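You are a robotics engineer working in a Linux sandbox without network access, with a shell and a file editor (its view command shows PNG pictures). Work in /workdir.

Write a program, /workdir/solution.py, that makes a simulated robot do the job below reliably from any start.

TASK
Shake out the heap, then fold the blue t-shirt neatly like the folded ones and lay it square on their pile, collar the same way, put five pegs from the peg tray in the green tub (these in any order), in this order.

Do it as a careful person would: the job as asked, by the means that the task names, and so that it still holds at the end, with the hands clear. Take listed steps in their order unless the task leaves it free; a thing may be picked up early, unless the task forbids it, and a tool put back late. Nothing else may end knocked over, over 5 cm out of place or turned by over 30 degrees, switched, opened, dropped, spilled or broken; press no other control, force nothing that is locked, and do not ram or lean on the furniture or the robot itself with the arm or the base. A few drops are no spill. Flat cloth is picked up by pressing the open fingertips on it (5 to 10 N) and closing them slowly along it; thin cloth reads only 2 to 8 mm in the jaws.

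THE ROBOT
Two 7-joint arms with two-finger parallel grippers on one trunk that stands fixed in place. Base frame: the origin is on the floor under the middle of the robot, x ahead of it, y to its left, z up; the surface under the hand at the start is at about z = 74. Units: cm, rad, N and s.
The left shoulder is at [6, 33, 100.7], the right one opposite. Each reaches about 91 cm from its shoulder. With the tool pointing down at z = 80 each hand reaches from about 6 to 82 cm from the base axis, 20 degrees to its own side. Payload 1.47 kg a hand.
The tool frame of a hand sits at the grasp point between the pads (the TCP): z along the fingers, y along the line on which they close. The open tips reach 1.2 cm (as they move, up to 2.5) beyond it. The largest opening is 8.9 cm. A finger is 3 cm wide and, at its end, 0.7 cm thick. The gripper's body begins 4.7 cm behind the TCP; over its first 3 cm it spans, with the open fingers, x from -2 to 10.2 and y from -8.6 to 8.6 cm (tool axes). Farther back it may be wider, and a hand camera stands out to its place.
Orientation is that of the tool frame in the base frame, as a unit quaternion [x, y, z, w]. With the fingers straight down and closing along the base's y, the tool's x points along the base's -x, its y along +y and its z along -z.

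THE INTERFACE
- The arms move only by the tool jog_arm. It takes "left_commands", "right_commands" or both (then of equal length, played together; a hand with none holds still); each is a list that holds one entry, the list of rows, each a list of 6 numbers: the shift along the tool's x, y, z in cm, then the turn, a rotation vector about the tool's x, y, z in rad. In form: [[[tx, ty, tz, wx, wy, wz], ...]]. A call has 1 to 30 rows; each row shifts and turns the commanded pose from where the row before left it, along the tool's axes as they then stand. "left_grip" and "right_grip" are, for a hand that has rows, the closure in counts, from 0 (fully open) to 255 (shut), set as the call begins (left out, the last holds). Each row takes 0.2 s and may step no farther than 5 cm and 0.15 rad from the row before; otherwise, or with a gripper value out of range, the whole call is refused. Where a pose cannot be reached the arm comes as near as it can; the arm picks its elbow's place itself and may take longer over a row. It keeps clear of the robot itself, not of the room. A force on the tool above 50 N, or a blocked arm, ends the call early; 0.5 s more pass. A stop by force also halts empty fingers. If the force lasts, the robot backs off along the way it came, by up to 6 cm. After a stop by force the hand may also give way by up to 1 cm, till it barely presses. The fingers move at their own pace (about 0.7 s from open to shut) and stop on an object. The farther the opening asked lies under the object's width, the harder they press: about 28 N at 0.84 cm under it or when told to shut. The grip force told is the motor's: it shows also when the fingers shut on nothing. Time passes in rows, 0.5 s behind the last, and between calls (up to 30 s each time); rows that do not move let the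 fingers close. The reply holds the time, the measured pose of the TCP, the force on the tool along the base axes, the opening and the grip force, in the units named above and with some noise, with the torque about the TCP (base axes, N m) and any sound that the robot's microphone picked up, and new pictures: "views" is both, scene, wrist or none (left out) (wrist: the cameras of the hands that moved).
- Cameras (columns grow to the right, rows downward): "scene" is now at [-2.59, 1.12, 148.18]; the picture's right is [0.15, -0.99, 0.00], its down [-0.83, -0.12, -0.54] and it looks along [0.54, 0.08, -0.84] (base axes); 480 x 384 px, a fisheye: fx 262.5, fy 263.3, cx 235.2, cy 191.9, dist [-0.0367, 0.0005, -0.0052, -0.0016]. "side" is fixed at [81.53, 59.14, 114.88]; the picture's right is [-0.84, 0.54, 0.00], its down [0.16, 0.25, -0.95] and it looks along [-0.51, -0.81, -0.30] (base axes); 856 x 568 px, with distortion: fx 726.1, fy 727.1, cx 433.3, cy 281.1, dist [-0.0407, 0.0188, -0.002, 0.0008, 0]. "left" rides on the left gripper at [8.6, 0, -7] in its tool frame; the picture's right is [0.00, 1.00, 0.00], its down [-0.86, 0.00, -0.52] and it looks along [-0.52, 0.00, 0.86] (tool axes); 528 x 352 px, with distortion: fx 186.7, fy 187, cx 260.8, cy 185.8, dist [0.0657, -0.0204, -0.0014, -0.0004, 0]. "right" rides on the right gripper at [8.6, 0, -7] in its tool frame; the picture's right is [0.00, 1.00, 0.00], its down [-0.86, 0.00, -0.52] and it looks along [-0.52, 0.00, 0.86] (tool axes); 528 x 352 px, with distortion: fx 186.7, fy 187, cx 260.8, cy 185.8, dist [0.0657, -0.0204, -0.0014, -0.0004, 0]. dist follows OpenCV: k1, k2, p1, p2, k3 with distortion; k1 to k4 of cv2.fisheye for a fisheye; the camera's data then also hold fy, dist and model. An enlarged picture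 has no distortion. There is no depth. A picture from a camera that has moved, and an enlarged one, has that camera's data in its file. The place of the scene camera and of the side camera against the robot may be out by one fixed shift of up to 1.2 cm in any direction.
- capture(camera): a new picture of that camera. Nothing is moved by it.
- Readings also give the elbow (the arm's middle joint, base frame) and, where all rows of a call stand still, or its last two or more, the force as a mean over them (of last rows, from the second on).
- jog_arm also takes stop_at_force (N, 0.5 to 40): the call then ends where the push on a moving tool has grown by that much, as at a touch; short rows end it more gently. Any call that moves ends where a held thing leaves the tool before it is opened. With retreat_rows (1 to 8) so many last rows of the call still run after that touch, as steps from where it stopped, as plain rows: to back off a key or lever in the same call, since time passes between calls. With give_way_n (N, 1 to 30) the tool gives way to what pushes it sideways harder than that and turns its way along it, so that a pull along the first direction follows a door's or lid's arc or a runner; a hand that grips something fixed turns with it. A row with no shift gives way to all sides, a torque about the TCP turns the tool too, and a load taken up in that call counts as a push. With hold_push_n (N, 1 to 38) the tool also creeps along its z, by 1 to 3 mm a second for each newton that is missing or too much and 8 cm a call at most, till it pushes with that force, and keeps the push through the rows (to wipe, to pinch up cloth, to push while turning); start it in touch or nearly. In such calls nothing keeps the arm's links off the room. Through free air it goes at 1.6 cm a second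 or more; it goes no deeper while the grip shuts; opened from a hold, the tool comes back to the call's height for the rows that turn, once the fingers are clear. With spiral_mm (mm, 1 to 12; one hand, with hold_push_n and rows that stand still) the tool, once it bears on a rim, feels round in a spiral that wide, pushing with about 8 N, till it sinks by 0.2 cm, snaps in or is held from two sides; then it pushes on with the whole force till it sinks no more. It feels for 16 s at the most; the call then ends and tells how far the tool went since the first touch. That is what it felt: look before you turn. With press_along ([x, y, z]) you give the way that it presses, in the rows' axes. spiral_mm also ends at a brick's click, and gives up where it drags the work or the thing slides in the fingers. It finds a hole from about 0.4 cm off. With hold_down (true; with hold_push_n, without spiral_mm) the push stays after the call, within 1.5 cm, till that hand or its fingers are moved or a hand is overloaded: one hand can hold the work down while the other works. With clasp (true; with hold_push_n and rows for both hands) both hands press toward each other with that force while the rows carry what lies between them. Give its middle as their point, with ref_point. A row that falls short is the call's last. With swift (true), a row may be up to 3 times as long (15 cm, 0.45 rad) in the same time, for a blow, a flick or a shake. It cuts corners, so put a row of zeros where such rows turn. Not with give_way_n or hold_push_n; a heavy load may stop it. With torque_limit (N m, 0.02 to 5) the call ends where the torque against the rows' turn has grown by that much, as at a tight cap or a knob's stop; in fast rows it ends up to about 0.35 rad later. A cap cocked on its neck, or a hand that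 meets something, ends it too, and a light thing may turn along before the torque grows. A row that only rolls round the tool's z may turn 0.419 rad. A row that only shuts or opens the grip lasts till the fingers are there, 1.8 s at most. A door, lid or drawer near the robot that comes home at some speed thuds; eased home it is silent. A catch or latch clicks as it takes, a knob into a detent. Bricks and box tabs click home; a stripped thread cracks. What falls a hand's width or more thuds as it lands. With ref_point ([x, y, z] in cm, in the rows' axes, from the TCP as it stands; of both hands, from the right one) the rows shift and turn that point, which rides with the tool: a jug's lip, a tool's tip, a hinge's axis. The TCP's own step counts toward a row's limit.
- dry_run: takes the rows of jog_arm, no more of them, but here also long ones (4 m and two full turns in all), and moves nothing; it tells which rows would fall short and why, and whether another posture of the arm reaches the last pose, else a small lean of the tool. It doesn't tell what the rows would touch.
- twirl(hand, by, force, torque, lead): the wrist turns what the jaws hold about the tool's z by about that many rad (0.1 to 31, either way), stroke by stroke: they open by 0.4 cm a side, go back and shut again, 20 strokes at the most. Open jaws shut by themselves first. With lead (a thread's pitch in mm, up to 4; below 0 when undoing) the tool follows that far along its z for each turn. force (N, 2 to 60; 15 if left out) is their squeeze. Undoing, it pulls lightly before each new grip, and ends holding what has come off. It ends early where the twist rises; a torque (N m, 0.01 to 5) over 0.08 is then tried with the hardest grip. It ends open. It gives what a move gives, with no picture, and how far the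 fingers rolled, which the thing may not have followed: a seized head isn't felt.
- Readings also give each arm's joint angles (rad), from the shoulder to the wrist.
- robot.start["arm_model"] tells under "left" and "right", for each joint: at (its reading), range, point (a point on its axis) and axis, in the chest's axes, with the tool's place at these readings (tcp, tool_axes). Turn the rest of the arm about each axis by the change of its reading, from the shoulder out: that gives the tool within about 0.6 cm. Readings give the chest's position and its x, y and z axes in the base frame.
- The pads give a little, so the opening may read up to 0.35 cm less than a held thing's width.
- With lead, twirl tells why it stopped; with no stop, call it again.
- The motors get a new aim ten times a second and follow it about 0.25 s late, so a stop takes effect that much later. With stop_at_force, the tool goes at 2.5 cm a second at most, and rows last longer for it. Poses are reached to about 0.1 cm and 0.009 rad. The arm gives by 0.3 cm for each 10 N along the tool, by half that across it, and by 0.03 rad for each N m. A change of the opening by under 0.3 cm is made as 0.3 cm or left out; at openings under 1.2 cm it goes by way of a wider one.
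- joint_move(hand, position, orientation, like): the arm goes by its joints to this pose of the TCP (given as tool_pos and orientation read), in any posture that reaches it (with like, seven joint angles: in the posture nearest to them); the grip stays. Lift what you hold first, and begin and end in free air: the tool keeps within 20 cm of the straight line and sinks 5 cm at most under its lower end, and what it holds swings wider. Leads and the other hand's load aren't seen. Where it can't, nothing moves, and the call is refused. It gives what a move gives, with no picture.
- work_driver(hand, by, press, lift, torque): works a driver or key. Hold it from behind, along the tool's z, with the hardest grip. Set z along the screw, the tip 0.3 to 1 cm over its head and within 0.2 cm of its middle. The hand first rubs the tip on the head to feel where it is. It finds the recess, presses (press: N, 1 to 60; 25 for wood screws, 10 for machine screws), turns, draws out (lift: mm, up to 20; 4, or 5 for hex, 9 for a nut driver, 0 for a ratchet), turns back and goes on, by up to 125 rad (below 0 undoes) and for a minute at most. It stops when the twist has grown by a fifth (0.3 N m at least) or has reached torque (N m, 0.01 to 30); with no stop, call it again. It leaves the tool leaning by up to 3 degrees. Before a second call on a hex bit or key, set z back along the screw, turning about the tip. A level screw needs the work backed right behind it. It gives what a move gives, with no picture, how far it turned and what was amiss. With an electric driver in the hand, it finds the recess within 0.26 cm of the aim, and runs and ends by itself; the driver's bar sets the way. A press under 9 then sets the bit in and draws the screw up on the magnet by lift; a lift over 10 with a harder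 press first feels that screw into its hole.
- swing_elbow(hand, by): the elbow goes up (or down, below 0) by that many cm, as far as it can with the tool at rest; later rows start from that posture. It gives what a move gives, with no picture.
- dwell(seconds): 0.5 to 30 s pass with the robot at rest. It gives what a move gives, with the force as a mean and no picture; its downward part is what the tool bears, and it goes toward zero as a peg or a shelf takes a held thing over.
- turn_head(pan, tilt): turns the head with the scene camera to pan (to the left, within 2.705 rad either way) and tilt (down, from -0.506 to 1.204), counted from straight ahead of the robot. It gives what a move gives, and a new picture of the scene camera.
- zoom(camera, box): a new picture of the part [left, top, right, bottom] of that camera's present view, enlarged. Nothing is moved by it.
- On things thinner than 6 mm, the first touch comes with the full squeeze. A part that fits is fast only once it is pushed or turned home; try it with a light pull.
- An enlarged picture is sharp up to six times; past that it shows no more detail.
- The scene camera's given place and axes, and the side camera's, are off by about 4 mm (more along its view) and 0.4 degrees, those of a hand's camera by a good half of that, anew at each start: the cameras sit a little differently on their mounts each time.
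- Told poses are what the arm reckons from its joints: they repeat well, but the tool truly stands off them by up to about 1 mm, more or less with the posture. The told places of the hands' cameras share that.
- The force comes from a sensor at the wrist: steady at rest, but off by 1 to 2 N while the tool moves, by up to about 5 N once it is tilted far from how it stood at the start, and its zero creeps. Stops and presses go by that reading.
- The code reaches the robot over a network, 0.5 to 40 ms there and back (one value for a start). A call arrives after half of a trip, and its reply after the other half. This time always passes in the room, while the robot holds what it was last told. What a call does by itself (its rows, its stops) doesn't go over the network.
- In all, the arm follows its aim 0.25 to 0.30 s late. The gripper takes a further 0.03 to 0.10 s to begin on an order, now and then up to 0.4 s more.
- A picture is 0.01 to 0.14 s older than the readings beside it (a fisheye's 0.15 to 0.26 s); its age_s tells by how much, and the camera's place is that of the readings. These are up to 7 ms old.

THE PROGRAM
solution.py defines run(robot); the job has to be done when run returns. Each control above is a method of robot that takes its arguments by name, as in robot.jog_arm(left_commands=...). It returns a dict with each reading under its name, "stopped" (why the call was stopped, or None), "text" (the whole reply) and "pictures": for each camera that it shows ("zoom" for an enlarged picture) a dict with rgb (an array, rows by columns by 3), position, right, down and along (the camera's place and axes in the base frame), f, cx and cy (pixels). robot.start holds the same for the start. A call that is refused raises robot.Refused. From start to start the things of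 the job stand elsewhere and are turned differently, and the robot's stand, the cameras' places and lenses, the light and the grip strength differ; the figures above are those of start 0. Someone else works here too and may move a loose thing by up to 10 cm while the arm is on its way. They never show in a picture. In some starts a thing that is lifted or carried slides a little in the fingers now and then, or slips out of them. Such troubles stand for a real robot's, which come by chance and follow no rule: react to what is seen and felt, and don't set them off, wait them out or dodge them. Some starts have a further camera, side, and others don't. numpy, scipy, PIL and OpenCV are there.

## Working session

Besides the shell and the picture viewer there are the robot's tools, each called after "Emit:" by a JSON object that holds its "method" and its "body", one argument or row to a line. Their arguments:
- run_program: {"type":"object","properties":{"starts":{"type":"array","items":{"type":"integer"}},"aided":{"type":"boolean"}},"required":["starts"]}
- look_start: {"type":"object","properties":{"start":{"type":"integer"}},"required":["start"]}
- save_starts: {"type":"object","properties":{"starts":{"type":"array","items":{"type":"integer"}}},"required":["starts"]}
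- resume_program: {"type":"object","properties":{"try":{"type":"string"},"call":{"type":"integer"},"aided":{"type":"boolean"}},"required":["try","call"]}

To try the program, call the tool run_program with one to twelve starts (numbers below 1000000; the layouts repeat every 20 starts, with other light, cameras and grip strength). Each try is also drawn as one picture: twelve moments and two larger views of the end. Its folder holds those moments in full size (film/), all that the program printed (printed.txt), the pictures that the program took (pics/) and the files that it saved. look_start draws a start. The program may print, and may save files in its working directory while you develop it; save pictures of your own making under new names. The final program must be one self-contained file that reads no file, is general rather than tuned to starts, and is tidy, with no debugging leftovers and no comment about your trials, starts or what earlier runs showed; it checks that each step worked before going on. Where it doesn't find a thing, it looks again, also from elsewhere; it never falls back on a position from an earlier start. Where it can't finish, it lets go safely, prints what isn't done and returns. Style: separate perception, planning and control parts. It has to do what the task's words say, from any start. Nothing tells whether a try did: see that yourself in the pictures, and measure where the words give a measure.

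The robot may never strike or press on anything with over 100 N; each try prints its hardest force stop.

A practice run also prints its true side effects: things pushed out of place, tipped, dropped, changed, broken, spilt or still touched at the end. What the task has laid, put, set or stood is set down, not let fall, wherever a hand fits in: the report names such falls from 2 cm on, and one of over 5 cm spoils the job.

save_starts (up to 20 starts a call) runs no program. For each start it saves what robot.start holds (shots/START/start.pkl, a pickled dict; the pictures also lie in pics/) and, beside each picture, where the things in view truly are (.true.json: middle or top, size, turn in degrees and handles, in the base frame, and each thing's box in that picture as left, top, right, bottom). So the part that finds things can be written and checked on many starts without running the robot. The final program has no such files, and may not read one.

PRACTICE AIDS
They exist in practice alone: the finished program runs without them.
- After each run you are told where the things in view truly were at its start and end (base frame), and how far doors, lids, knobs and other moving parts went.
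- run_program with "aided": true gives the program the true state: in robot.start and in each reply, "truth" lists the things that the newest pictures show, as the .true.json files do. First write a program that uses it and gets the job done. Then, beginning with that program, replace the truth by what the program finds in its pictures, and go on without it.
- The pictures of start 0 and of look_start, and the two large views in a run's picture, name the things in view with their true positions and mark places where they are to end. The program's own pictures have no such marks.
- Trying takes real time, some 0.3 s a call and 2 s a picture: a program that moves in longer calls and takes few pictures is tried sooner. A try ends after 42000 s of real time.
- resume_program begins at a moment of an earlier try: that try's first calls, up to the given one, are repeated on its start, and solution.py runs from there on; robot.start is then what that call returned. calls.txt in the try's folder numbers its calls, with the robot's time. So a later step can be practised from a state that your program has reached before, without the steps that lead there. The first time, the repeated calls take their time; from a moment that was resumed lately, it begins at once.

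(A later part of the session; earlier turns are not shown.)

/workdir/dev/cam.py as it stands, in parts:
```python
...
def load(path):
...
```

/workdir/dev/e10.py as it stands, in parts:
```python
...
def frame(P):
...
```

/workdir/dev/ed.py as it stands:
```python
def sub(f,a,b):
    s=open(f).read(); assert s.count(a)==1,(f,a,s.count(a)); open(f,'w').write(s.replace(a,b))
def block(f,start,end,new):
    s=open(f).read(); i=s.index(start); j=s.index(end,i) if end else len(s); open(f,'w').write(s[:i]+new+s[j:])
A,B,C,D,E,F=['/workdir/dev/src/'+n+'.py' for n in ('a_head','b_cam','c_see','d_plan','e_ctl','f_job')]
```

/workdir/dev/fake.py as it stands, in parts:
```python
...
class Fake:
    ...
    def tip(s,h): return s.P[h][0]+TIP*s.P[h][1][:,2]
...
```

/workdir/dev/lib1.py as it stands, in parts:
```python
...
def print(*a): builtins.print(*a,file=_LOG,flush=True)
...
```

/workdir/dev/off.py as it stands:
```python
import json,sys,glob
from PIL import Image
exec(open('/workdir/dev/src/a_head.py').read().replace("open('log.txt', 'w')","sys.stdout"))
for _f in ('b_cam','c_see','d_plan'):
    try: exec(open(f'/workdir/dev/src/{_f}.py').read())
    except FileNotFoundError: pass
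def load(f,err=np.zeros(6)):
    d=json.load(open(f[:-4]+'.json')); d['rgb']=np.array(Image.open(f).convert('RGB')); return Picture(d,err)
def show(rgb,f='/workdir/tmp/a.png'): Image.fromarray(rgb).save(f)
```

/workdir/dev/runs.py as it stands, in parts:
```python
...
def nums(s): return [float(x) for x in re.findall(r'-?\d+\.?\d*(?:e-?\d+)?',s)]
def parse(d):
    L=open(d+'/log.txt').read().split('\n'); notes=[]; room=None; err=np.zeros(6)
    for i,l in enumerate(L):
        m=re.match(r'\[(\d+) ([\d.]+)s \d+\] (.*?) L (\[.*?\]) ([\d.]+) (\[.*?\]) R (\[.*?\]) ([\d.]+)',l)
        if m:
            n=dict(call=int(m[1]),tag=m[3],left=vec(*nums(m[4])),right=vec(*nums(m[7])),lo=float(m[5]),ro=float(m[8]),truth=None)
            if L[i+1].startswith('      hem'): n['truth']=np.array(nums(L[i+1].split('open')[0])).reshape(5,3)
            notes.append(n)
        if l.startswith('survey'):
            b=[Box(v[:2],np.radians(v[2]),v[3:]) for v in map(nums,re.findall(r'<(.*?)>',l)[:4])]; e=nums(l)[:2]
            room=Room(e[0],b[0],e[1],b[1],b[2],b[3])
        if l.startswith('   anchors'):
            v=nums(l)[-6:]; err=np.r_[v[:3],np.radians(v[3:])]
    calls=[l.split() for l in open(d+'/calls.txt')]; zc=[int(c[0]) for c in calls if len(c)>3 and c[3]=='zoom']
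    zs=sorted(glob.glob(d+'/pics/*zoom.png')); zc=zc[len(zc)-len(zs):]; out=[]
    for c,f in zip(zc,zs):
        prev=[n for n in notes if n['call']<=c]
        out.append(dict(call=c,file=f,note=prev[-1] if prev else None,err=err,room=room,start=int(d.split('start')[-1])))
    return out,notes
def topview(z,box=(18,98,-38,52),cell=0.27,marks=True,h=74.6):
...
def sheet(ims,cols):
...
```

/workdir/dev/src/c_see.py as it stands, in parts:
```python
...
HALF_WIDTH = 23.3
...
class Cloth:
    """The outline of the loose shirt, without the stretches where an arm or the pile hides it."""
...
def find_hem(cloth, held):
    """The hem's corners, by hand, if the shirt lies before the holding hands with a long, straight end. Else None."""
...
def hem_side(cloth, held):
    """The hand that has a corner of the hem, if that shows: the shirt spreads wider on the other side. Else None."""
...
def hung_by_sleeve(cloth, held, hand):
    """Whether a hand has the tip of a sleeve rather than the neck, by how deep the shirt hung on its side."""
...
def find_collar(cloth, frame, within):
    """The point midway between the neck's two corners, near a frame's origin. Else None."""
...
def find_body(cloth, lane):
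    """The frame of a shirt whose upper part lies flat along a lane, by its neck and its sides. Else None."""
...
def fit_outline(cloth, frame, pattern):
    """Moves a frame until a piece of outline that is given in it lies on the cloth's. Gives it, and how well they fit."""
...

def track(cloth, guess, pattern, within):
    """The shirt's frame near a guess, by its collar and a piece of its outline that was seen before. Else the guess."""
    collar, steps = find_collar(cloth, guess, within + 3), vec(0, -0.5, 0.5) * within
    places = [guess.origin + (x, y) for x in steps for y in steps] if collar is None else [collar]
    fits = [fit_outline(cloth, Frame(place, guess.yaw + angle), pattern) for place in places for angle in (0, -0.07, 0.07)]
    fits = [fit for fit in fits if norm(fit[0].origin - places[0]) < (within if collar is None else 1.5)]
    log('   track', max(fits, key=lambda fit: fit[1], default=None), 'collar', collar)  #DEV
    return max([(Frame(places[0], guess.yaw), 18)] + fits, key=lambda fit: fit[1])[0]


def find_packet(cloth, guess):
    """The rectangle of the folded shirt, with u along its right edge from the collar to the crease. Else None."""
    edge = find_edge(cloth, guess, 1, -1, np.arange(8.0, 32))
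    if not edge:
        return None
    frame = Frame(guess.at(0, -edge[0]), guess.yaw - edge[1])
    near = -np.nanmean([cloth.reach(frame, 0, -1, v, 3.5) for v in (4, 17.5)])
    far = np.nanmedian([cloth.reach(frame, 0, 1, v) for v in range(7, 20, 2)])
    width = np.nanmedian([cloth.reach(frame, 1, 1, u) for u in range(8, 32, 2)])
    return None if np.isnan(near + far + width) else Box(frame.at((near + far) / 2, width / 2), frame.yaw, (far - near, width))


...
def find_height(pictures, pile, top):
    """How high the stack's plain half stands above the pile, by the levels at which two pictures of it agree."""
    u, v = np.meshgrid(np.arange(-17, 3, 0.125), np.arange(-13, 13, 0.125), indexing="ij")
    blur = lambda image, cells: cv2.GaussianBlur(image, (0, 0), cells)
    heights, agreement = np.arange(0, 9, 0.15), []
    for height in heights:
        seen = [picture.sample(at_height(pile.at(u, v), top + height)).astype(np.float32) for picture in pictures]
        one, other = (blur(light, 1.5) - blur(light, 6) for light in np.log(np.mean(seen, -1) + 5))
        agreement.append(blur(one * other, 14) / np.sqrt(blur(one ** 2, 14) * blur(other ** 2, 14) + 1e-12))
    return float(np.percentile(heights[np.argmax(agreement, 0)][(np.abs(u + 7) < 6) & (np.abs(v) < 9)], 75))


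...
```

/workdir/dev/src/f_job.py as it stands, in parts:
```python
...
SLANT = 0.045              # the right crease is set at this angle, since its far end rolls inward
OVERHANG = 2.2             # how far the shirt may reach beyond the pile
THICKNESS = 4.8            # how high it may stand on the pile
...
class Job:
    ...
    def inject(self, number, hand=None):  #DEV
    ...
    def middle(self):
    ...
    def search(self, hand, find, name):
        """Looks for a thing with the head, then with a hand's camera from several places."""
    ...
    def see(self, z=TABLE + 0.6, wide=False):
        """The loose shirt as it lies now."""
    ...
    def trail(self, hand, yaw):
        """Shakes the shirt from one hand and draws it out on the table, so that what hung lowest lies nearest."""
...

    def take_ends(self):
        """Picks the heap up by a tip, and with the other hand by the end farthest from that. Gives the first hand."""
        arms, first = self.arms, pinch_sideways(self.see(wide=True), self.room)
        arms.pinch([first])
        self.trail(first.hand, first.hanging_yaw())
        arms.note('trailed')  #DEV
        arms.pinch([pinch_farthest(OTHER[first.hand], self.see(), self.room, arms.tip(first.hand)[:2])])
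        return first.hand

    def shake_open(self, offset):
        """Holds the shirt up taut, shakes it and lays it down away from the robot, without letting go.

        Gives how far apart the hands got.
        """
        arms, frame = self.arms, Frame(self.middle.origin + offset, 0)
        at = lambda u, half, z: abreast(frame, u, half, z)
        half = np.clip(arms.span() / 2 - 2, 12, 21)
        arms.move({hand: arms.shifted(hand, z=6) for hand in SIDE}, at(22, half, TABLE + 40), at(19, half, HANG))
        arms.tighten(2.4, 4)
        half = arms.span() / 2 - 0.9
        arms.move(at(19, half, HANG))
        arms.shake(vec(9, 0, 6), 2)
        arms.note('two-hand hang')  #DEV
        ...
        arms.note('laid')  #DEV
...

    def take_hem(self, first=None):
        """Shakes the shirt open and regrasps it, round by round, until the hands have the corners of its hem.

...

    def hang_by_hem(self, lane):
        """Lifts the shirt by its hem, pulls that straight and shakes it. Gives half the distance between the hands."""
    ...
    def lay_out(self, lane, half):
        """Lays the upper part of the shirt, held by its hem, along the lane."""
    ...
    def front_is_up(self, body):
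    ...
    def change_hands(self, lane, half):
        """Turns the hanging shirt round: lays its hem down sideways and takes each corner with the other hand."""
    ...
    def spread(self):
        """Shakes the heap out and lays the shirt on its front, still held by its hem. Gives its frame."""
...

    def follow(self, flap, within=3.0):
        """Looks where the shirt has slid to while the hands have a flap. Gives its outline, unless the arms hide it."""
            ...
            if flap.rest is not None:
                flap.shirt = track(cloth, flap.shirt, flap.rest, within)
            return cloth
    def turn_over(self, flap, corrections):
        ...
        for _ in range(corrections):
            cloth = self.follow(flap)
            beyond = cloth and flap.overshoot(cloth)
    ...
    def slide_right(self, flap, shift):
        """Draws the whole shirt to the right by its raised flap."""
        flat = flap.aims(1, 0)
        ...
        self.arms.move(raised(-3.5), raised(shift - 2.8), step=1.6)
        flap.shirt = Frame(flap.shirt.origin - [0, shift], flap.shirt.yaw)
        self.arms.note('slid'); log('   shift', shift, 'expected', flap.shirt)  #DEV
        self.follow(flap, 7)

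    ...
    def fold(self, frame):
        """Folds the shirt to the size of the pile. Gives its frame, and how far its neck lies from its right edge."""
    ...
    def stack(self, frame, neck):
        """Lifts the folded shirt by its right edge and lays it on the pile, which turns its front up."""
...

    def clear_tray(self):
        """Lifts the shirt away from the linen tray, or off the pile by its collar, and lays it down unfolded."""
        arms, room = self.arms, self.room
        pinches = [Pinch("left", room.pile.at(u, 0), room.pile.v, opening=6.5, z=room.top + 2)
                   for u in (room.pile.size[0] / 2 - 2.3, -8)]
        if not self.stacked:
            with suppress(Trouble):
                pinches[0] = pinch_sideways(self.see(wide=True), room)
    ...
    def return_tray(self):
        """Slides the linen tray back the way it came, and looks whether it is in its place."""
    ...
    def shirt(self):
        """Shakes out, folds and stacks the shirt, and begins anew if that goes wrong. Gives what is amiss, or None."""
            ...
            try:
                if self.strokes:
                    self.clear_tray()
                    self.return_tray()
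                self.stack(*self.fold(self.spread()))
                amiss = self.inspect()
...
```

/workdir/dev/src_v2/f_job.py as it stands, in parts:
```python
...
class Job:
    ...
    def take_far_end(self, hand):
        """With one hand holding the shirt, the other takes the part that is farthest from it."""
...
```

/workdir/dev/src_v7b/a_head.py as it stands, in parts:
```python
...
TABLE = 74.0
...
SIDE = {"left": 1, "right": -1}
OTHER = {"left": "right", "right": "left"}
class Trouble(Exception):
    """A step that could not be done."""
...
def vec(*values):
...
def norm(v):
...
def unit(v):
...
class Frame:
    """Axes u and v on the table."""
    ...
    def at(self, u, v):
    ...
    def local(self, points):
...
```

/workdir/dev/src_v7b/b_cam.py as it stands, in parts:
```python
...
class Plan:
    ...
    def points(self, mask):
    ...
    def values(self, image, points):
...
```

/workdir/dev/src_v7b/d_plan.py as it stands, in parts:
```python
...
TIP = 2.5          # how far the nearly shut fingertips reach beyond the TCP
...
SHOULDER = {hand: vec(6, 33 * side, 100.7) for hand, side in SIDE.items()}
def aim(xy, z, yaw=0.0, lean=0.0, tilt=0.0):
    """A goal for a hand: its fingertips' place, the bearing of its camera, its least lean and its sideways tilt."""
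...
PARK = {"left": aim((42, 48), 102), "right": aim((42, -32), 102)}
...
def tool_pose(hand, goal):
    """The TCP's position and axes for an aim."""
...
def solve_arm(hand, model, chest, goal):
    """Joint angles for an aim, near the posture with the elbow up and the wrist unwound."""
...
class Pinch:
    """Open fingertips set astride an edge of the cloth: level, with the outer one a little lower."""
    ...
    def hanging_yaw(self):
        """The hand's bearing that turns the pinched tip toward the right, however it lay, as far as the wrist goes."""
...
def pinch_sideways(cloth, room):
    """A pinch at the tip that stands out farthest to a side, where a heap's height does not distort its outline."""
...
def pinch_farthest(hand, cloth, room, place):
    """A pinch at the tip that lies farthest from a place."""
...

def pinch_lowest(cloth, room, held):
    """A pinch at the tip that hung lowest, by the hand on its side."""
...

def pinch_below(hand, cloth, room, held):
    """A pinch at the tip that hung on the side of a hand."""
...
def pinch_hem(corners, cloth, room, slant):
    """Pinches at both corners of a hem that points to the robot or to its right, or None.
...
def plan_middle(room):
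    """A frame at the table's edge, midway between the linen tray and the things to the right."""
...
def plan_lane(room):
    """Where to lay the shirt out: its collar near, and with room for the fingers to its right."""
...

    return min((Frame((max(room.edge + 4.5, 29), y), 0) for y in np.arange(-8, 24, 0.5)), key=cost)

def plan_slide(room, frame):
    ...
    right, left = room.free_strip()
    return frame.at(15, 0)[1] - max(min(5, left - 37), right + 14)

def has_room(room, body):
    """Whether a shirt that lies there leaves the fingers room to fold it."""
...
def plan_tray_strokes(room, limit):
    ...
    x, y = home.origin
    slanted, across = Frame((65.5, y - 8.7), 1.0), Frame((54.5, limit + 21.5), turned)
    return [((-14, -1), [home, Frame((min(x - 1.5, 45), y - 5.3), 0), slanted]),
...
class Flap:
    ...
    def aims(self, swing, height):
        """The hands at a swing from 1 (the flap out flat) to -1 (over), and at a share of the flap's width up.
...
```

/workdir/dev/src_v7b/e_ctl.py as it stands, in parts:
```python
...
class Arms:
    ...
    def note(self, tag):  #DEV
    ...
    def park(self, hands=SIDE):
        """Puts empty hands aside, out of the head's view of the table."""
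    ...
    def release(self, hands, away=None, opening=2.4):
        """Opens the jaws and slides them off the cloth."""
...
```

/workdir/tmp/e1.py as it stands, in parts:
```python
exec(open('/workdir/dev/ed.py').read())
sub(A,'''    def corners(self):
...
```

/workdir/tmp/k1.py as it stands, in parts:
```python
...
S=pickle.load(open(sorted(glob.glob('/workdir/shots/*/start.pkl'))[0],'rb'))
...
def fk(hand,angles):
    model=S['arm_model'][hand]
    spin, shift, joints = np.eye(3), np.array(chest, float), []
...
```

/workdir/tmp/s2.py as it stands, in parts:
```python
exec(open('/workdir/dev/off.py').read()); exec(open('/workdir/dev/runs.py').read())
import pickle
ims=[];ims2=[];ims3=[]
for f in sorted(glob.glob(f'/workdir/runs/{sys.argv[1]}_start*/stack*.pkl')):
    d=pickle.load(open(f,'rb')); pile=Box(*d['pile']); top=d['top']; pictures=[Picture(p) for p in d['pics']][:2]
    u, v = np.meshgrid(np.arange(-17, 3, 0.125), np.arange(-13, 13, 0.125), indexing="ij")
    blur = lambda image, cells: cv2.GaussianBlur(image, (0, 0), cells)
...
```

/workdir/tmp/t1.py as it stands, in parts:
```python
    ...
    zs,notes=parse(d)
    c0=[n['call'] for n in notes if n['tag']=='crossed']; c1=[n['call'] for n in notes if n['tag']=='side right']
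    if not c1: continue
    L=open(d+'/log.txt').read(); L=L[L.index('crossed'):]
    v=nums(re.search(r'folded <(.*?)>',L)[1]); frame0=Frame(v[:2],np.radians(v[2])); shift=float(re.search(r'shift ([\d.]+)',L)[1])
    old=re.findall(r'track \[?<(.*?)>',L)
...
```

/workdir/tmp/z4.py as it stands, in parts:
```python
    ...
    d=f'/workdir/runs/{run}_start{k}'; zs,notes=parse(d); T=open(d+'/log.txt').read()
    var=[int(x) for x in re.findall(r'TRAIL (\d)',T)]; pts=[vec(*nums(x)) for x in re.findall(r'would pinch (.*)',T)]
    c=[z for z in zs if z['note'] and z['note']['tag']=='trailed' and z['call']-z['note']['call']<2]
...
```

```bash
cd /workdir; python3 tmp/s2.py 042 >/dev/null; cat > tmp/t2.py <<'E'
__name__='x'
exec(open('/workdir/tmp/k1.py').read()); exec(open('/workdir/dev/runs.py').read())
def log(*a): pass
def rods_for(aims):
    rods=[]
    for hand,g in aims.items():
        position,axes=tool_pose(hand,g); elbow=fk(hand,solve_arm(hand,S['arm_model'][hand],chest,g))[0][3][0]
        flange=position-24.7*axes[:,2]
        wrist = flange - 7.6 * unit(np.cross(axes[:, 2], np.cross(flange - elbow, axes[:, 2])))
        rods += [(SHOULDER[hand], elbow, 8), (elbow, wrist, 8), (flange, position - 8 * axes[:, 2], 6),(position - 8 * axes[:, 2], position + TIP * axes[:, 2], 3.5),(position - 7 * axes[:, 2], position + axes @ vec(9, 0, -7), 3.5)]
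    return rods
ims=[]
for d in sorted(glob.glob(f'/workdir/runs/{sys.argv[1]}_start*')):
    zs,notes=parse(d)
    c0=[n['call'] for n in notes if n['tag']=='crossed']; c1=[n['call'] for n in notes if n['tag']=='side right']
    if not c1: continue
    L=open(d+'/log.txt').read(); L=L[L.index('crossed'):]
    v=nums(re.search(r'folded <(.*?)>',L)[1]); frame0=Frame(v[:2],np.radians(v[2])); v=nums(re.search(r'expected <(.*?)>',L)[1]); guess=Frame(v[:2],np.radians(v[2]))
    p=nums(re.search(r'pinch (.*)',L)[1])
    sel=[z for z in zs if c0[0]<z['call']<c1[0]]
    z=[z for z in sel if z['note']['tag']=='slid'][0]; n=z['note']
    rods=rods_for({'left':aim(n['left'],n['left'][2],np.radians(p[2]),0.5),'right':aim(n['right'],n['right'][2],np.radians(p[7]))})
    o=frame0.local(Cloth(load(sel[0]['file'],z['err']),z['room'],rods_for(PARK),TABLE+1).points); pattern=o[-o[:,1]<3]
    c=Cloth(load(z['file'],z['err']),z['room'],rods,TABLE+1)
    steps=vec(0,-.5,.5)*7
    fits=sorted([fit_outline(c,Frame(guess.origin+(x,y),guess.yaw+a),pattern) for x in steps for y in steps for a in (0,-.07,.07)],key=lambda f:-f[1])
    neck=n['truth'][4][:2]
    good=[f for f in fits if norm(f[0].origin-neck)<1.5]; bad=[f for f in fits if norm(f[0].origin-neck)>=1.5]
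    f=track(c,guess,pattern,7)
    print(d[-8:],'neck',neck,'good',good[0],'bad',bad[0] if bad else None,'collar',find_collar(c,guess,10),'track',f)
    im=topview(z,box=(16,80,-32,50),cell=0.2,h=75)
    for q in c.points: cv2.circle(im,z['px'](q),1,(0,255,0),-1)
    for q in f.at(*pattern.T): cv2.circle(im,z['px'](q),1,(255,0,0),-1)
    ims.append(im)
sheet(ims,3)
E
cp tmp/a.png tmp/b.png; python3 tmp/t2.py 042
```

```text
start109 neck [36.8  9.2] good (<[36.8  8.4] -6.5 >, 32) bad (<[37.4 -2.3] 12.4 >, 40) collar [36.9  8.6] track <[36.8  8.4] -6.5 >
start112 neck [34.1  8.6] good (<[34.7  7.6] -1.5 >, 43) bad (<[34.2  2.3] 5.9 >, 36) collar [34.6  8.1] track <[34.7  8.2] -3.2 >
start113 neck [35.2  2.5] good (<[35.5  2.7] -0.4 >, 43) bad (<[35.8 -5.3] 13.8 >, 47) collar [35.5  2.5] track <[35.5  2.7] -0.4 >
start115 neck [35.8 10.3] good (<[35.8  9.7] -7.8 >, 32) bad (<[35.7 -0.9] 10.5 >, 37) collar [35.8 10.3] track <[35.9 10.2] -8.6 >
start121 neck [33.1  9.8] good (<[33.4  9.4] -4.0 >, 44) bad (<[34.8 -2.4] 15.4 >, 48) collar [33.4  9.4] track <[33.4  9.5] -4.5 >
start123 neck [36.7 -8.2] good (<[37.3 -8.1] 6.7 >, 28) bad (<[ 37.2 -11.8] 12.1 >, 22) collar [37.2 -8. ] track <[37.3 -7.8] 6.3 >
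start126 neck [30.7  1.2] good (<[30.4  2.1] 0.6 >, 56) bad (<[31.  -6.1] 14.0 >, 38) collar [30.3  1.4] track <[30.4  2.1] 0.6 >
start130 neck [32.6  4.9] good (<[32.7  4.5] -0.0 >, 48) bad (<[32.2 -0.6] 5.6 >, 34) collar [32.7  5. ] track <[32.7  4.5] -0.0 >
start137 neck [30.1  6.2] good (<[29.8  6.3] -2.1 >, 58) bad (<[29.7  3.9] -1.8 >, 38) collar [29.7  6.2] track <[29.8  6.3] -2.1 >
```

View /workdir/tmp/a.png

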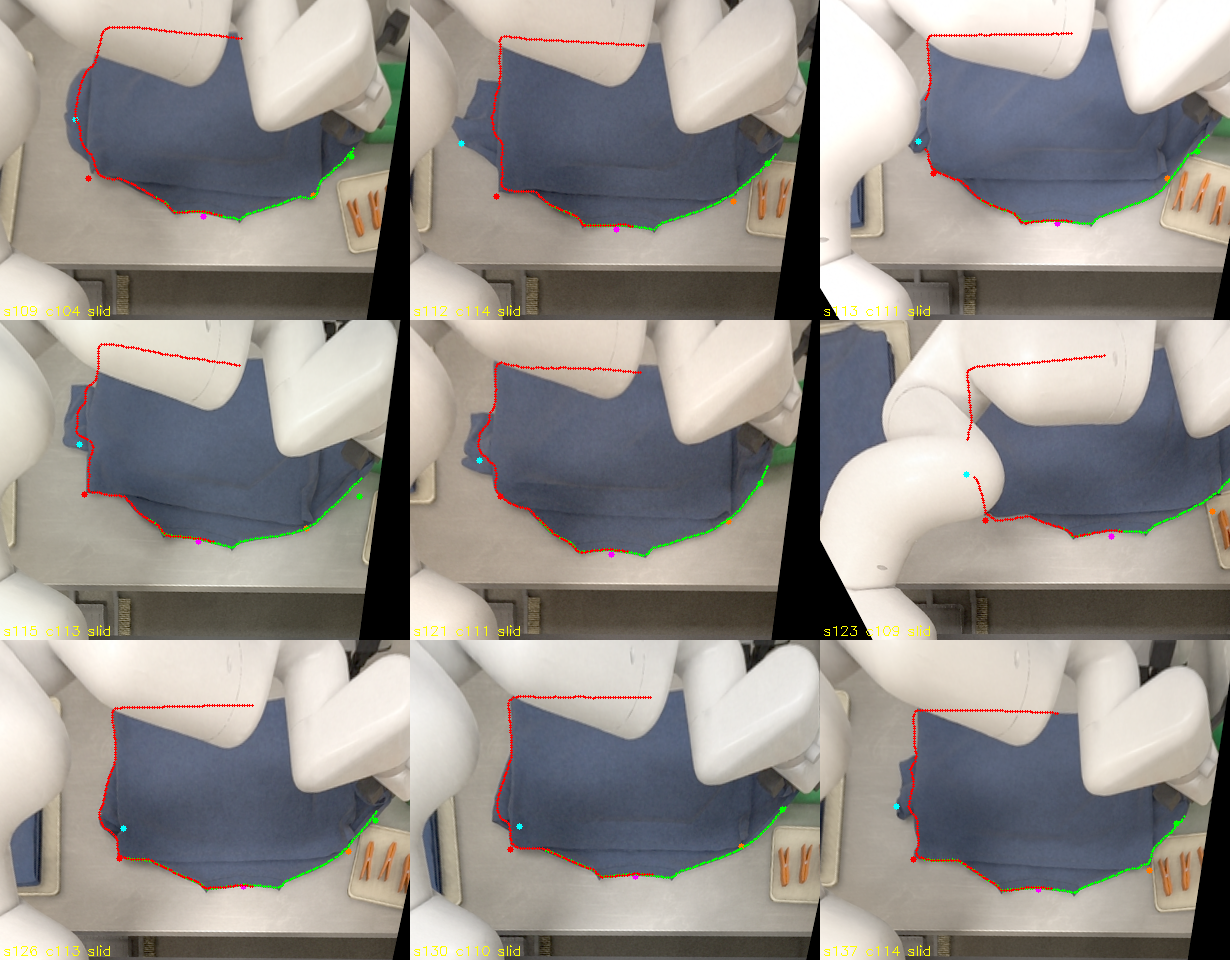

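View /workdir/tmp/b.png

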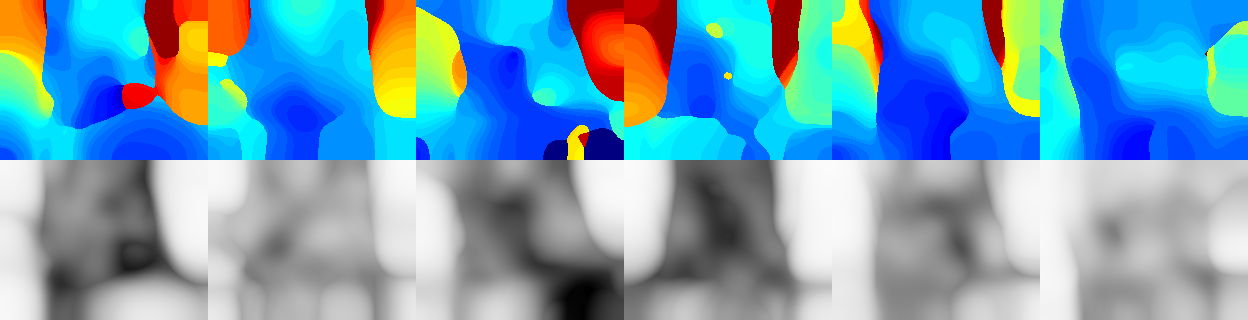

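```bash
cd /workdir; python3 - <<'E'
exec(open('/workdir/dev/ed.py').read())
s=open(C).read()
a=s.index('def track('); b=s.index('def find_packet(')
s=s[:a]+'''def track(cloth, guess, pattern):
    """The shirt's frame near a guess, by its collar and a piece of its outline that was seen before."""
    collar = find_collar(cloth, guess, 7)
    start, within = (guess, 3.5) if collar is None else (Frame(collar, guess.yaw), 1.7)
    fits = [fit_outline(cloth, Frame(start.origin, start.yaw + angle), pattern) for angle in (0, -0.07, 0.07)]
    fits = [fit for fit in fits if norm(fit[0].origin - start.origin) < within]
    log('   track', max(fits, key=lambda fit: fit[1], default=None), 'collar', collar)  #DEV
    return max([(start, 18)] + fits, key=lambda fit: fit[1])[0]


'''+s[b:]
open(C,'w').write(s)
sub(F,'def follow(self, flap, within=3.0):','def follow(self, flap):')
sub(F,'track(cloth, flap.shirt, flap.rest, within)','track(cloth, flap.shirt, flap.rest)')
sub(F,'self.follow(flap, 7)','self.follow(flap)')
sub(F,'"""Draws the whole shirt to the right by its raised flap."""','"""Draws the whole shirt to the right by its raised flap. The collar lags a little behind the hands."""')
sub(F,'flap.shirt = Frame(flap.shirt.origin - [0, shift], flap.shirt.yaw)','flap.shirt = Frame(flap.shirt.origin + shift * vec(0.17, -0.8), flap.shirt.yaw)')
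sub(C,'np.arange(-17, 3, 0.125), np.arange(-13, 13, 0.125)','np.arange(-17, 3, 0.125), np.arange(-9, 9, 0.125)')
sub(C,'[(np.abs(u + 7) < 6) & (np.abs(v) < 9)], 75))','[np.abs(u + 7) < 6], 75))')
E
sed -i 's/np.arange(-13, 13, 0.125)/np.arange(-9, 9, 0.125)/' tmp/s2.py; python3 tmp/s2.py 042
sed -i "s/f=track(c,guess,pattern,7)/sh=float(re.search(r'shift ([\\\\d.]+)',L)[1]); g2=Frame(guess.origin+sh*vec(.17,.2),guess.yaw); f=track(c,g2,pattern); fc=find_collar; find_collar=lambda *a:None; print('   no collar',track(c,g2,pattern)); find_collar=fc/" tmp/t2.py; python3 tmp/t2.py 042 | sed -E 's/good.*collar \[/collar [/'
```

```text
042_start109 agree pct [0.22, 0.41, 0.56] H [2.1, 2.4, 2.85, 3.3] [(0.2, 0.93, 0.02), (0.3, 0.75, 0.0), (0.4, 0.54, 0.0)] margin>0.15 0.01
042_start113 agree pct [0.54, 0.64, 0.74] H [2.25, 2.55, 2.85, 3.15] [(0.2, 1.0, 0.0), (0.3, 1.0, 0.0), (0.4, 1.0, 0.0)] margin>0.15 0.0
042_start121 agree pct [0.26, 0.48, 0.63] H [1.7999999999999998, 2.25, 2.85, 3.15] [(0.2, 0.96, 0.0), (0.3, 0.85, 0.0), (0.4, 0.67, 0.0)] margin>0.15 0.0
042_start126 agree pct [0.25, 0.39, 0.5] H [2.1, 2.55, 3.15, 3.5999999999999996] [(0.2, 0.97, 0.0), (0.3, 0.8, 0.0), (0.4, 0.47, 0.0)] margin>0.15 0.0
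042_start130 agree pct [0.43, 0.56, 0.67] H [1.5, 1.7999999999999998, 2.55, 3.0] [(0.2, 1.0, 0.0), (0.3, 1.0, 0.0), (0.4, 0.95, 0.0)] margin>0.15 0.0
042_start137 agree pct [0.61, 0.7, 0.81] H [1.95, 2.55, 3.0, 3.15] [(0.2, 1.0, 0.0), (0.3, 1.0, 0.0), (0.4, 1.0, 0.0)] margin>0.15 0.0
   no collar <[36.8  8.5] -6.7 >
start109 neck [36.8  9.2] collar [36.9  8.6] track <[36.8  8.4] -6.5 >
   no collar <[34.7  8.2] -3.1 >
start112 neck [34.1  8.6] collar [34.6  8.1] track <[34.7  8.2] -3.2 >
   no collar <[35.5  2.7] -0.4 >
start113 neck [35.2  2.5] collar [35.5  2.5] track <[35.5  2.7] -0.4 >
   no collar <[35.9 10.2] -8.9 >
start115 neck [35.8 10.3] collar [35.8 10.3] track <[35.9 10.2] -8.6 >
   no collar <[33.4  9.5] -4.4 >
start121 neck [33.1  9.8] collar [33.4  9.4] track <[33.4  9.5] -4.5 >
   no collar <[37.3 -7.8] 6.5 >
start123 neck [36.7 -8.2] collar [37.2 -8. ] track <[37.3 -7.8] 6.3 >
   no collar <[30.4  2.1] 0.6 >
start126 neck [30.7  1.2] collar [30.3  1.4] track <[30.4  2.1] 0.6 >
   no collar <[32.7  4.5] -0.0 >
start130 neck [32.6  4.9] collar [32.7  5. ] track <[32.7  4.5] -0.0 >
   no collar <[29.8  6.3] -2.1 >
start137 neck [30.1  6.2] collar [29.7  6.2] track <[29.8  6.3] -2.1 >
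```

```bash
cd /workdir; python3 - <<'E'
exec(open('/workdir/dev/ed.py').read())
sub(C,'(Frame(collar, guess.yaw), 1.7)','(Frame(collar, guess.yaw), 2.2)')
sub(F,'OVERHANG = 2.2 ','OVERHANG = 2.5 ')
sub(D,'''    return min((Frame((max(room.edge + 4.5, 29), y), 0) for y in np.arange(-8, 24, 0.5)), key=cost)''',
'''    places = plan_middle(room).origin[1] + np.arange(-6, 6, 0.5)
    return min((Frame((max(room.edge + 4.5, 29), y), 0) for y in places), key=cost)''')
sub(D,'max(min(5, left - 37), right + 14)','max(np.clip(left - 37, -3, 5), right + 14)')
sub(D,'''    slanted, across = Frame((65.5, y - 8.7), 1.0), Frame((54.5, limit + 21.5), turned)''',
'''    slanted, across = Frame((65.5, np.clip(limit + 26, y - 8.7, y - 7)), 1.0), Frame((54.5, limit + 21.5), turned)''')
s=open(D).read(); a=s.index('def pinch_lowest('); b=s.index('def pinch_below('); open(D,'w').write(s[:a]+s[b:])

s=open(F).read()
a=s.index('    def take_ends('); b=s.index('    def shake_open(')
s=s[:a]+'''    def take_far_end(self, pinch):
        """Trails the shirt from the hand that has pinched it, and takes the end that hung lowest with the other."""
        arms, hand = self.arms, pinch.hand
        self.trail(hand, pinch.hanging_yaw())
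        arms.note('trailed')  #DEV
        arms.pinch([pinch_farthest(OTHER[hand], self.see(), self.room, arms.tip(hand)[:2])])

'''+s[b:]
a=s.index('    def take_hem('); b=s.index('    def hang_by_hem(')
s=s[:a]+'''    def bring_hem_out(self):
        """Shakes the shirt open. Gives its outline, the point between the hands and pinches at its hem, if that shows."""
        arms, offset = self.arms, np.zeros(2)
        while True:
            span = self.shake_open(offset)
            cloth, held = self.see(), (arms.tip("left") + arms.tip("right"))[:2] / 2
            corners = find_hem(cloth, held) if span > 2 * HALF_WIDTH - 3 else None
            pinches = corners and pinch_hem(corners, cloth, self.room, 0)
            log('   laid span', span, 'corners', bool(corners), 'pinches', bool(pinches), 'hem side', hem_side(cloth, held), 'sleeve', [hung_by_sleeve(cloth, held, hand) for hand in SIDE])  #DEV
            if pinches or not corners or offset.any():
                return cloth, held, pinches
            offset = np.clip(self.middle.at(19, 0) - np.mean(list(corners.values()), 0), [-4, -8], [4, 8])

    def take_hem(self, pinch, at_hem):
        """Picks the shirt up, at a corner of its hem or else at a sleeve, and regrasps it until the hands have the hem.

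        The keeper is the hand that has a corner of it. Once the other has a sleeve, the keeper takes the second sleeve,
        and held by both sleeves the shirt shows its whole hem. If not, it is tangled and is hung from one hand again.
        """
        arms = self.arms
        arms.pinch([pinch])
        for _ in range(3):
            self.take_far_end(pinch)
            keeper, sleeve = (pinch.hand, None) if at_hem else (OTHER[pinch.hand], pinch.hand)
            while True:
                cloth, held, pinches = self.bring_hem_out()
                if pinches:
                    arms.release(SIDE)
                    self.slant = 0
                    return arms.pinch(pinches)
                if not keeper:
                    break
                keeper = keeper if sleeve and at_hem else hem_side(cloth, held) or keeper
                if sleeve == OTHER[keeper] or hung_by_sleeve(cloth, held, OTHER[keeper]):
                    sleeve, keeper = keeper, None
                else:
                    sleeve, at_hem = OTHER[keeper], True
                log('   next', sleeve, 'keeper', keeper)  #DEV
                pinch = pinch_below(sleeve, cloth, self.room, held)
                arms.release([sleeve])
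                arms.pinch([pinch])
            log('   TANGLED')  #DEV
            arms.release([OTHER[sleeve]])
            arms.park([OTHER[sleeve]])
            at_hem = False
        raise Trouble("the shirt's hem did not come out")

'''+s[b:]
open(F,'w').write(s)
E
sed -n '/def spread/,/# folding/p' dev/src/f_job.py; cat dev/fake.py | head -80
```

```text
    def spread(self):
        """Shakes the heap out and lays the shirt on its front, still held by its hem. Gives its frame."""
        wanted = lane = plan_lane(self.room)
        self.take_hem(self.take_ends())
        failures, corrected = 0, False
        for _ in range(8):
            if time.time() - _T0 > 17000: raise Trouble('DEV front end took too long')  #DEV
            half = self.hang_by_hem(lane)
            if failures >= 2:
                log('   not the hem, half', half)  #DEV
                self.take_hem()
                failures = 0
                continue
            if half < 19:
                log('   not the hem: narrow', half)  #DEV
                self.change_hands(lane, max(half, 17))
                failures += 1
                continue
            self.lay_out(lane, half)
            body = find_body(self.see(), lane)
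            if body is None:
                failures += 1
                lane = Frame(wanted.at(2 * (failures % 2), 0), 0)
            elif self.front_is_up(body):
                self.change_hands(lane, half)
            elif has_room(self.room, body) or corrected and body.origin[0] > self.room.edge - 0.5:
                return body
            else:
                miss = (wanted.origin - body.origin) * [1, 0.8]
                lane, corrected = Frame(lane.origin + np.clip(miss, [0, -5], [4, 5]), 0), True
                log('   no room, lane', lane)  #DEV
        raise Trouble("the shirt did not come to lie flat")

    # folding
# kinematic fake robot with painted pictures: only to catch typos / logic slips
import sys,pickle,os,inspect
os.chdir('/workdir/tmp'); sys.path.append('/workdir/tmp')
exec(open('/workdir/solution.py').read().replace("open('log.txt', 'w')","sys.stdout"))
from matplotlib_free import inside
HP=[(1.8, 0), (1.4, 4.5), (-0.3, 7.1), (2.0, 8.6), (6.3, 21), (14,29), (26, 26.7), (26.5, 23.3),(68, 23.3)]
PATTERN=resample(np.array([(u, -v) for u, v in HP] + HP[:0:-1]), 0.7)
class Fake:
    class Refused(Exception): pass
    def __init__(s,n):
        s.start=pickle.load(open(f'/workdir/shots/{n}/start.pkl','rb')); s.st={k:v for k,v in s.start.items() if k not in('pictures','truth')}
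        s.P={h:[vec(*s.st[h+'_tool_pos']),Rotation.from_quat(s.st[h+'_orientation']).as_matrix()] for h in SIDE}
        s.pile=Box((52,60),0.05,(34,27)); s.tray=Box((52,60),0.05,(39,34)); s.pt=Box((38,-28),0.1,(15,21)); s.tub=Box((56,-26),0.1,(12,15))
        s.pegs=[Box(s.pt.at(0,8-4*i),0.1,(7.4,1.6)) for i in range(5)]
        s.cloth=Box((50,5),0.3,(26,22)).corners(); s.rows=0; s.lays=0; s.shirt=None; s.stacked=False
    def stack(s): return [f.function for f in inspect.stack()]
    def reply(s,pics={},stopped=None):
        for h in SIDE:
            s.st[h+'_tool_pos']=s.P[h][0].tolist(); s.st[h+'_orientation']=Rotation.from_matrix(s.P[h][1]).as_quat().tolist()
            s.st[h+'_elbow']=[5,45*SIDE[h],125]
        sp=norm(s.tip('left')-s.tip('right')); ac=unit(s.tip('left')-s.tip('right')); S=s.stack()
        lim=43.5 if 'hang_by_hem' in S else 64 if 'stretch' in S else 60 if 'shake_open' in S else 41
        f=max(0,sp-lim)*0.8; s.st['left_force']=(-ac*f).tolist(); s.st['right_force']=(ac*f).tolist()
        s.st['clock']=round(s.st['clock'],1)
        return dict(s.st,pictures=pics,stopped=stopped,text='')
    def tip(s,h): return s.P[h][0]+TIP*s.P[h][1][:,2]
    def jog_arm(s,**a):
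        S=s.stack(); stopped=None; n=set()
        assert set(a)<= {'left_commands','right_commands','left_grip','right_grip','stop_at_force','hold_push_n','press_along','swift','views'},a
        json.dumps(a)
        for h in SIDE:
            if h+'_grip' in a:
                assert h+'_commands' in a,('grip without rows',h); g=a[h+'_grip']; assert 0<=g<=255
                o=float(np.interp(g,[0,100,120,140,245,255],[8.87,5.4,4.75,4,0.1,0]))
                if o<1:
                    o=1.56 if 'move_peg' in S else 0.5 if 'slide_tray' in S else 0 if 'survey' in S else 0.5
                    if 'move_peg' in S: s.pegs.sort(key=lambda p:norm(p.origin-s.tip(h)[:2])); print('   FAKE peg off',s.pegs[0].local(s.tip(h)[:2])); s.pegs.pop(0)
                s.st[h+'_opening']=o
            if h+'_commands' in a:
                rows=a[h+'_commands'][0]; n.add(len(rows)); assert 1<=len(rows)<=30
                for r in rows:
                    k=3 if a.get('swift') else 1
                    assert norm(r[:3])<=5*k and norm(r[3:])<=0.15*k,r
                    H=lambda: Frame(s.tip(h)[:2],bearing(s.P[h][1][:2,0])); h0=H(); d=s.P[h][1]@vec(*r[:3]); s.P[h][0]=s.P[h][0]+d; s.P[h][1]=s.P[h][1]@turn(r[3:]); h1=H()
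                    if 'slide_tray' in S and s.st[h+'_opening']<1: s.tray,s.pile=[Box(h1.at(*h0.local(b.origin)),b.yaw+wrap(h1.yaw-h0.yaw),b.size) for b in (s.tray,s.pile)]
                    if 'survey' in S and s.tip(h)[2]<78.4: s.P[h][0][2]+=78.4-s.tip(h)[2]; stopped='force'; break
        assert len(n)==1; s.st['clock']+=0.2*n.pop()+0.5
        return s.reply(stopped=stopped)
    def joint_move(s,hand,position,orientation,like):
        s.P[hand]=[vec(*position),Rotation.from_quat(orientation).as_matrix()]; s.st[hand+'_joint angles']=like; s.st['clock']+=2.5
        return s.reply()
    def script(s):
        S=s.stack(); mid=(s.tip('left')+s.tip('right'))[:2]/2
        if 'take_ends' in S and s.st['clock']>45: s.cloth=Box((50,8),0.1,(44,16)).corners()
        elif 'take_hem' in S:
            s.lays+=1
            s.cloth=Frame((104,10),np.pi).at(*PATTERN.T)
            if 'corner' in sys.argv: s.cloth=np.array([(78,30),(78,-10),(38,-6),(60,10.)])
            elif s.lays<2: s.cloth=np.array([(78,30),(78,-10),(55,-12),(38,0.),(42,24)])
        elif 'change_hands' in S: s.cloth=Frame((52.8,59),-QUARTER).at(*PATTERN.T)
        elif 'spread' in S and 'take_ends' not in S:
            yaw=wrap(bearing(s.tip('left')-s.tip('right'))-QUARTER); s.shirt=Frame(mid-52*heading(yaw),yaw); s.cloth=s.shirt.at(*PATTERN.T)
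        elif 'follow' in S or 'see_folded' in S or 'see_packet' in S:
            if 'slide_right' in S: s.shirt=Frame((s.shirt.origin[0],s.tip('right')[1]+18.7),0.02)
            p=PATTERN.copy(); s.n=getattr(s,'n',0)+1; p[:,0]=np.minimum(p[:,0],{1:38,2:33.5}.get(s.n,35.1))
            if 'turn_over' in S and 'fold_right' in S: s.folds=1
            k=2 if 'see_packet' in S else getattr(s,'folds',0)
            if k>0: p[:,1]=np.maximum(p[:,1],-10.0)
            if k>1: p[:,1]=np.minimum(p[:,1],13.3)
            s.cloth=s.shirt.at(*p.T)
        elif 'inspect' in S: s.cloth=None
        if 'see_packet' in S: s.n=5
    def render(s,place,axes,f,w,h):
        s.script()
        X,Y=np.meshgrid(np.arange(w)-w/2,np.arange(h)-h/2); D=np.stack([X/f,Y/f,np.ones_like(X)],-1)@axes
        at=lambda z:(place+D*((z-place[2])/np.minimum(D[...,2:],-1e-3)))[...,:2]
        im=np.full((h,w,3),(200,200,200),np.uint8); im[at(74)[...,0]<24]=(90,90,90)
        for b,z,c in [(s.tray,75.2,(205,200,170)),(s.pt,75.2,(205,200,170))]: im[b.gap(at(z))<0]=c
        if s.cloth is not None: im[inside(s.cloth,at(74.6))]=(50,80,150)
        for b,z,c in [(s.pile,78.1,(50,80,150)),(s.tub,80,(60,150,70))]+[(p,75.8,(220,120,40)) for p in s.pegs]: im[b.gap(at(z))<0]=c
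```

```bash
cd /workdir; python3 - <<'E'
exec(open('/workdir/dev/ed.py').read())
s=open(F).read()
a=s.index('    def bring_hem_out('); b=s.index('    def hang_by_hem(')
s=s[:a]+'''    def bring_hem_out(self):
        """Shakes the shirt open. Gives its outline, the point between the hands and pinches at its hem, if that shows."""
        arms, offset = self.arms, np.zeros(2)
        for _ in range(2):
            span = self.shake_open(offset)
            cloth, held = self.see(), (arms.tip("left") + arms.tip("right"))[:2] / 2
            corners = find_hem(cloth, held) if span > 2 * HALF_WIDTH - 3 else None
            pinches = corners and pinch_hem(corners, cloth, self.room, 0)
            log('   laid span', span, 'corners', bool(corners), 'pinches', bool(pinches), 'hem side', hem_side(cloth, held), 'sleeve', [hung_by_sleeve(cloth, held, hand) for hand in SIDE])  #DEV
            if pinches and self.inject(4): pinches = corners = None  #DEV
            if pinches or not corners:
                break
            offset = np.clip(self.middle.at(19, 0) - np.mean(list(corners.values()), 0), [-4, -8], [4, 8])
        return cloth, held, pinches

    def take_hem(self, pinch, at_hem):
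        """Picks the shirt up, at a corner of its hem or else at a sleeve, and regrasps it until the hands have the hem.

        The keeper is the hand that has a corner of it. Once the other has a sleeve, the keeper takes the second sleeve,
        and held by both sleeves the shirt shows its whole hem. If not, it is tangled and is hung from one hand again.
        """
        arms, keeper = self.arms, None
        arms.pinch([pinch])
        for _ in range(8):
            if len(arms.holding) == 1:
                self.take_far_end(pinch)
                keeper, sleeve = (pinch.hand, None) if at_hem else (OTHER[pinch.hand], pinch.hand)
            cloth, held, pinches = self.bring_hem_out()
            if pinches:
                arms.release(SIDE)
                self.slant = 0
                return arms.pinch(pinches)
            if not keeper:
                log('   TANGLED')  #DEV
                arms.release([OTHER[sleeve]])
                arms.park([OTHER[sleeve]])
                at_hem = False
                continue
            keeper = hem_side(cloth, held) or keeper
            if sleeve == OTHER[keeper] or hung_by_sleeve(cloth, held, OTHER[keeper]):
                keeper, sleeve = None, keeper
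            else:
                sleeve = OTHER[keeper]
            log('   next', sleeve, 'keeper', keeper)  #DEV
            pinch = pinch_below(sleeve, cloth, self.room, held)
            arms.release([sleeve])
            arms.pinch([pinch])
        raise Trouble("the shirt's hem did not come out")

'''+s[b:]
a=s.index('    def spread('); b=s.index('    # folding')
s=s[:a]+'''    def spread(self, drawn_out):
        """Shakes the shirt out and lays it on its front, still held by its hem. Gives its frame.

        A heap is taken where it sticks out sideways. A shirt that lies drawn out has its hem nearest.
        """
        cloth, far = self.see(wide=True), self.middle.at(60, 0)
        self.take_hem(pinch_farthest("left", cloth, self.room, far) if drawn_out else pinch_sideways(cloth, self.room),
                      at_hem=drawn_out)
        wanted = lane = plan_lane(self.room)
        failures, corrected = 0, False
        for _ in range(7):
            if failures > 1:
                break
            half = self.hang_by_hem(lane)
            if half < 19:
                log('   not the hem: narrow', half)  #DEV
                self.change_hands(lane, max(half, 17))
                failures += 0.5
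                continue
            self.lay_out(lane, half)
            body = find_body(self.see(), lane)
            if self.fault == 5: body = None; failures += 1; self.inject(5)  #DEV
            if body is None:
                failures += 1
                lane = Frame(wanted.at(2, 0), 0)
            elif self.front_is_up(body):
                self.change_hands(lane, half)
            elif has_room(self.room, body) or corrected and body.origin[0] > self.room.edge - 0.5:
                return body
            else:
                miss = (wanted.origin - body.origin) * [1, 0.8]
                lane, corrected = Frame(lane.origin + np.clip(miss, [0, -5], [4, 5]), 0), True
                log('   no room, lane', lane)  #DEV
        raise Trouble("the shirt did not come to lie flat")

'''.replace('failures += 0.5','failures += 1')+s[b:]
a=s.index('    def clear_tray('); b=s.index('        if not self.stacked:\n            with suppress')
s=s[:a]+'''    def clear_tray(self):
        """Lifts the shirt off the pile or away from the linen tray, and draws it out on the table."""
        arms, room = self.arms, self.room
        pinches = [Pinch("left", room.pile.at(u, 0), room.pile.v, opening=6.5, z=room.top + 2) for u in (0, -8)]
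'''+s[b:]
s=s.replace('''                if self.strokes:
                    self.clear_tray()
                    self.return_tray()
                self.stack(*self.fold(self.spread()))''','''                at_tray = bool(self.strokes)
                if at_tray:
                    self.clear_tray()
                    self.return_tray()
                self.stack(*self.fold(self.spread(drawn_out=at_tray)))''')
open(F,'w').write(s)
E
python3 - <<'E'
exec(open('/workdir/dev/off.py').read()); exec(open('/workdir/dev/runs.py').read())
ims=[]
for d in sorted(glob.glob('/workdir/runs/042_start*')):
    zs,notes=parse(d); room=zs[0]['room']
    print(d[-8:],re.search(r'lane (<.*?>)',open(d+'/log.txt').read())[1],plan_lane(room))
    ld=[n for n in notes if n['tag']=='laid down']
    if ld:
        f=sorted(glob.glob(d+'/pics/*scene.png'))[-1]
        z=[z for z in zs if z['call']>ld[0]['call']]
        z=z[0] if z else dict(zs[-1],file=f)
        z['note']=ld[0]; z['call']=ld[0]['call']
        im=topview(z,cell=0.22)
        try:
            c=Cloth(load(z['file'],z['err']),room,[]); 
            keep=c.points[:,1]<22; c.points,c.outward,c.bend,c.broad_bend=c.points[keep],c.outward[keep],c.bend[keep],c.broad_bend[keep]
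            p=pinch_farthest('left',c,room,plan_middle(room).at(60,0)); cv2.circle(im,z['px'](p.point),6,(255,255,255),2)
        except Trouble as t: print(t)
        ims.append(im)
sheet(ims,3)
E
```

```text
start109 <[31.5 16. ] 0.0 > <[31.5 16.1] 0.0 >
start112 <[31.7 16. ] 0.0 > <[31.7 15.8] 0.0 >
start113 <[31.7 12. ] 0.0 > <[31.7 12.1] 0.0 >
start115 <[31.5 18. ] 0.0 > <[31.5 17.9] 0.0 >
start121 <[31.9 17. ] 0.0 > <[31.9 16.9] 0.0 >
start123 <[31.9  5. ] 0.0 > <[31.9  4.8] 0.0 >
start126 <[29.  10.5] 0.0 > <[29.  10.4] 0.0 >
start128 <[31.7 10.5] 0.0 > <[31.7 10.8] 0.0 >
start130 <[29.  10.5] 0.0 > <[29.  10.3] 0.0 >
start134 <[31.3 -8. ] 0.0 > <[31.3 20.6] 0.0 >
start137 <[29. 17.] 0.0 > <[29.  16.9] 0.0 >
start139 <[29. 11.] 0.0 > <[29. 11.] 0.0 >
```

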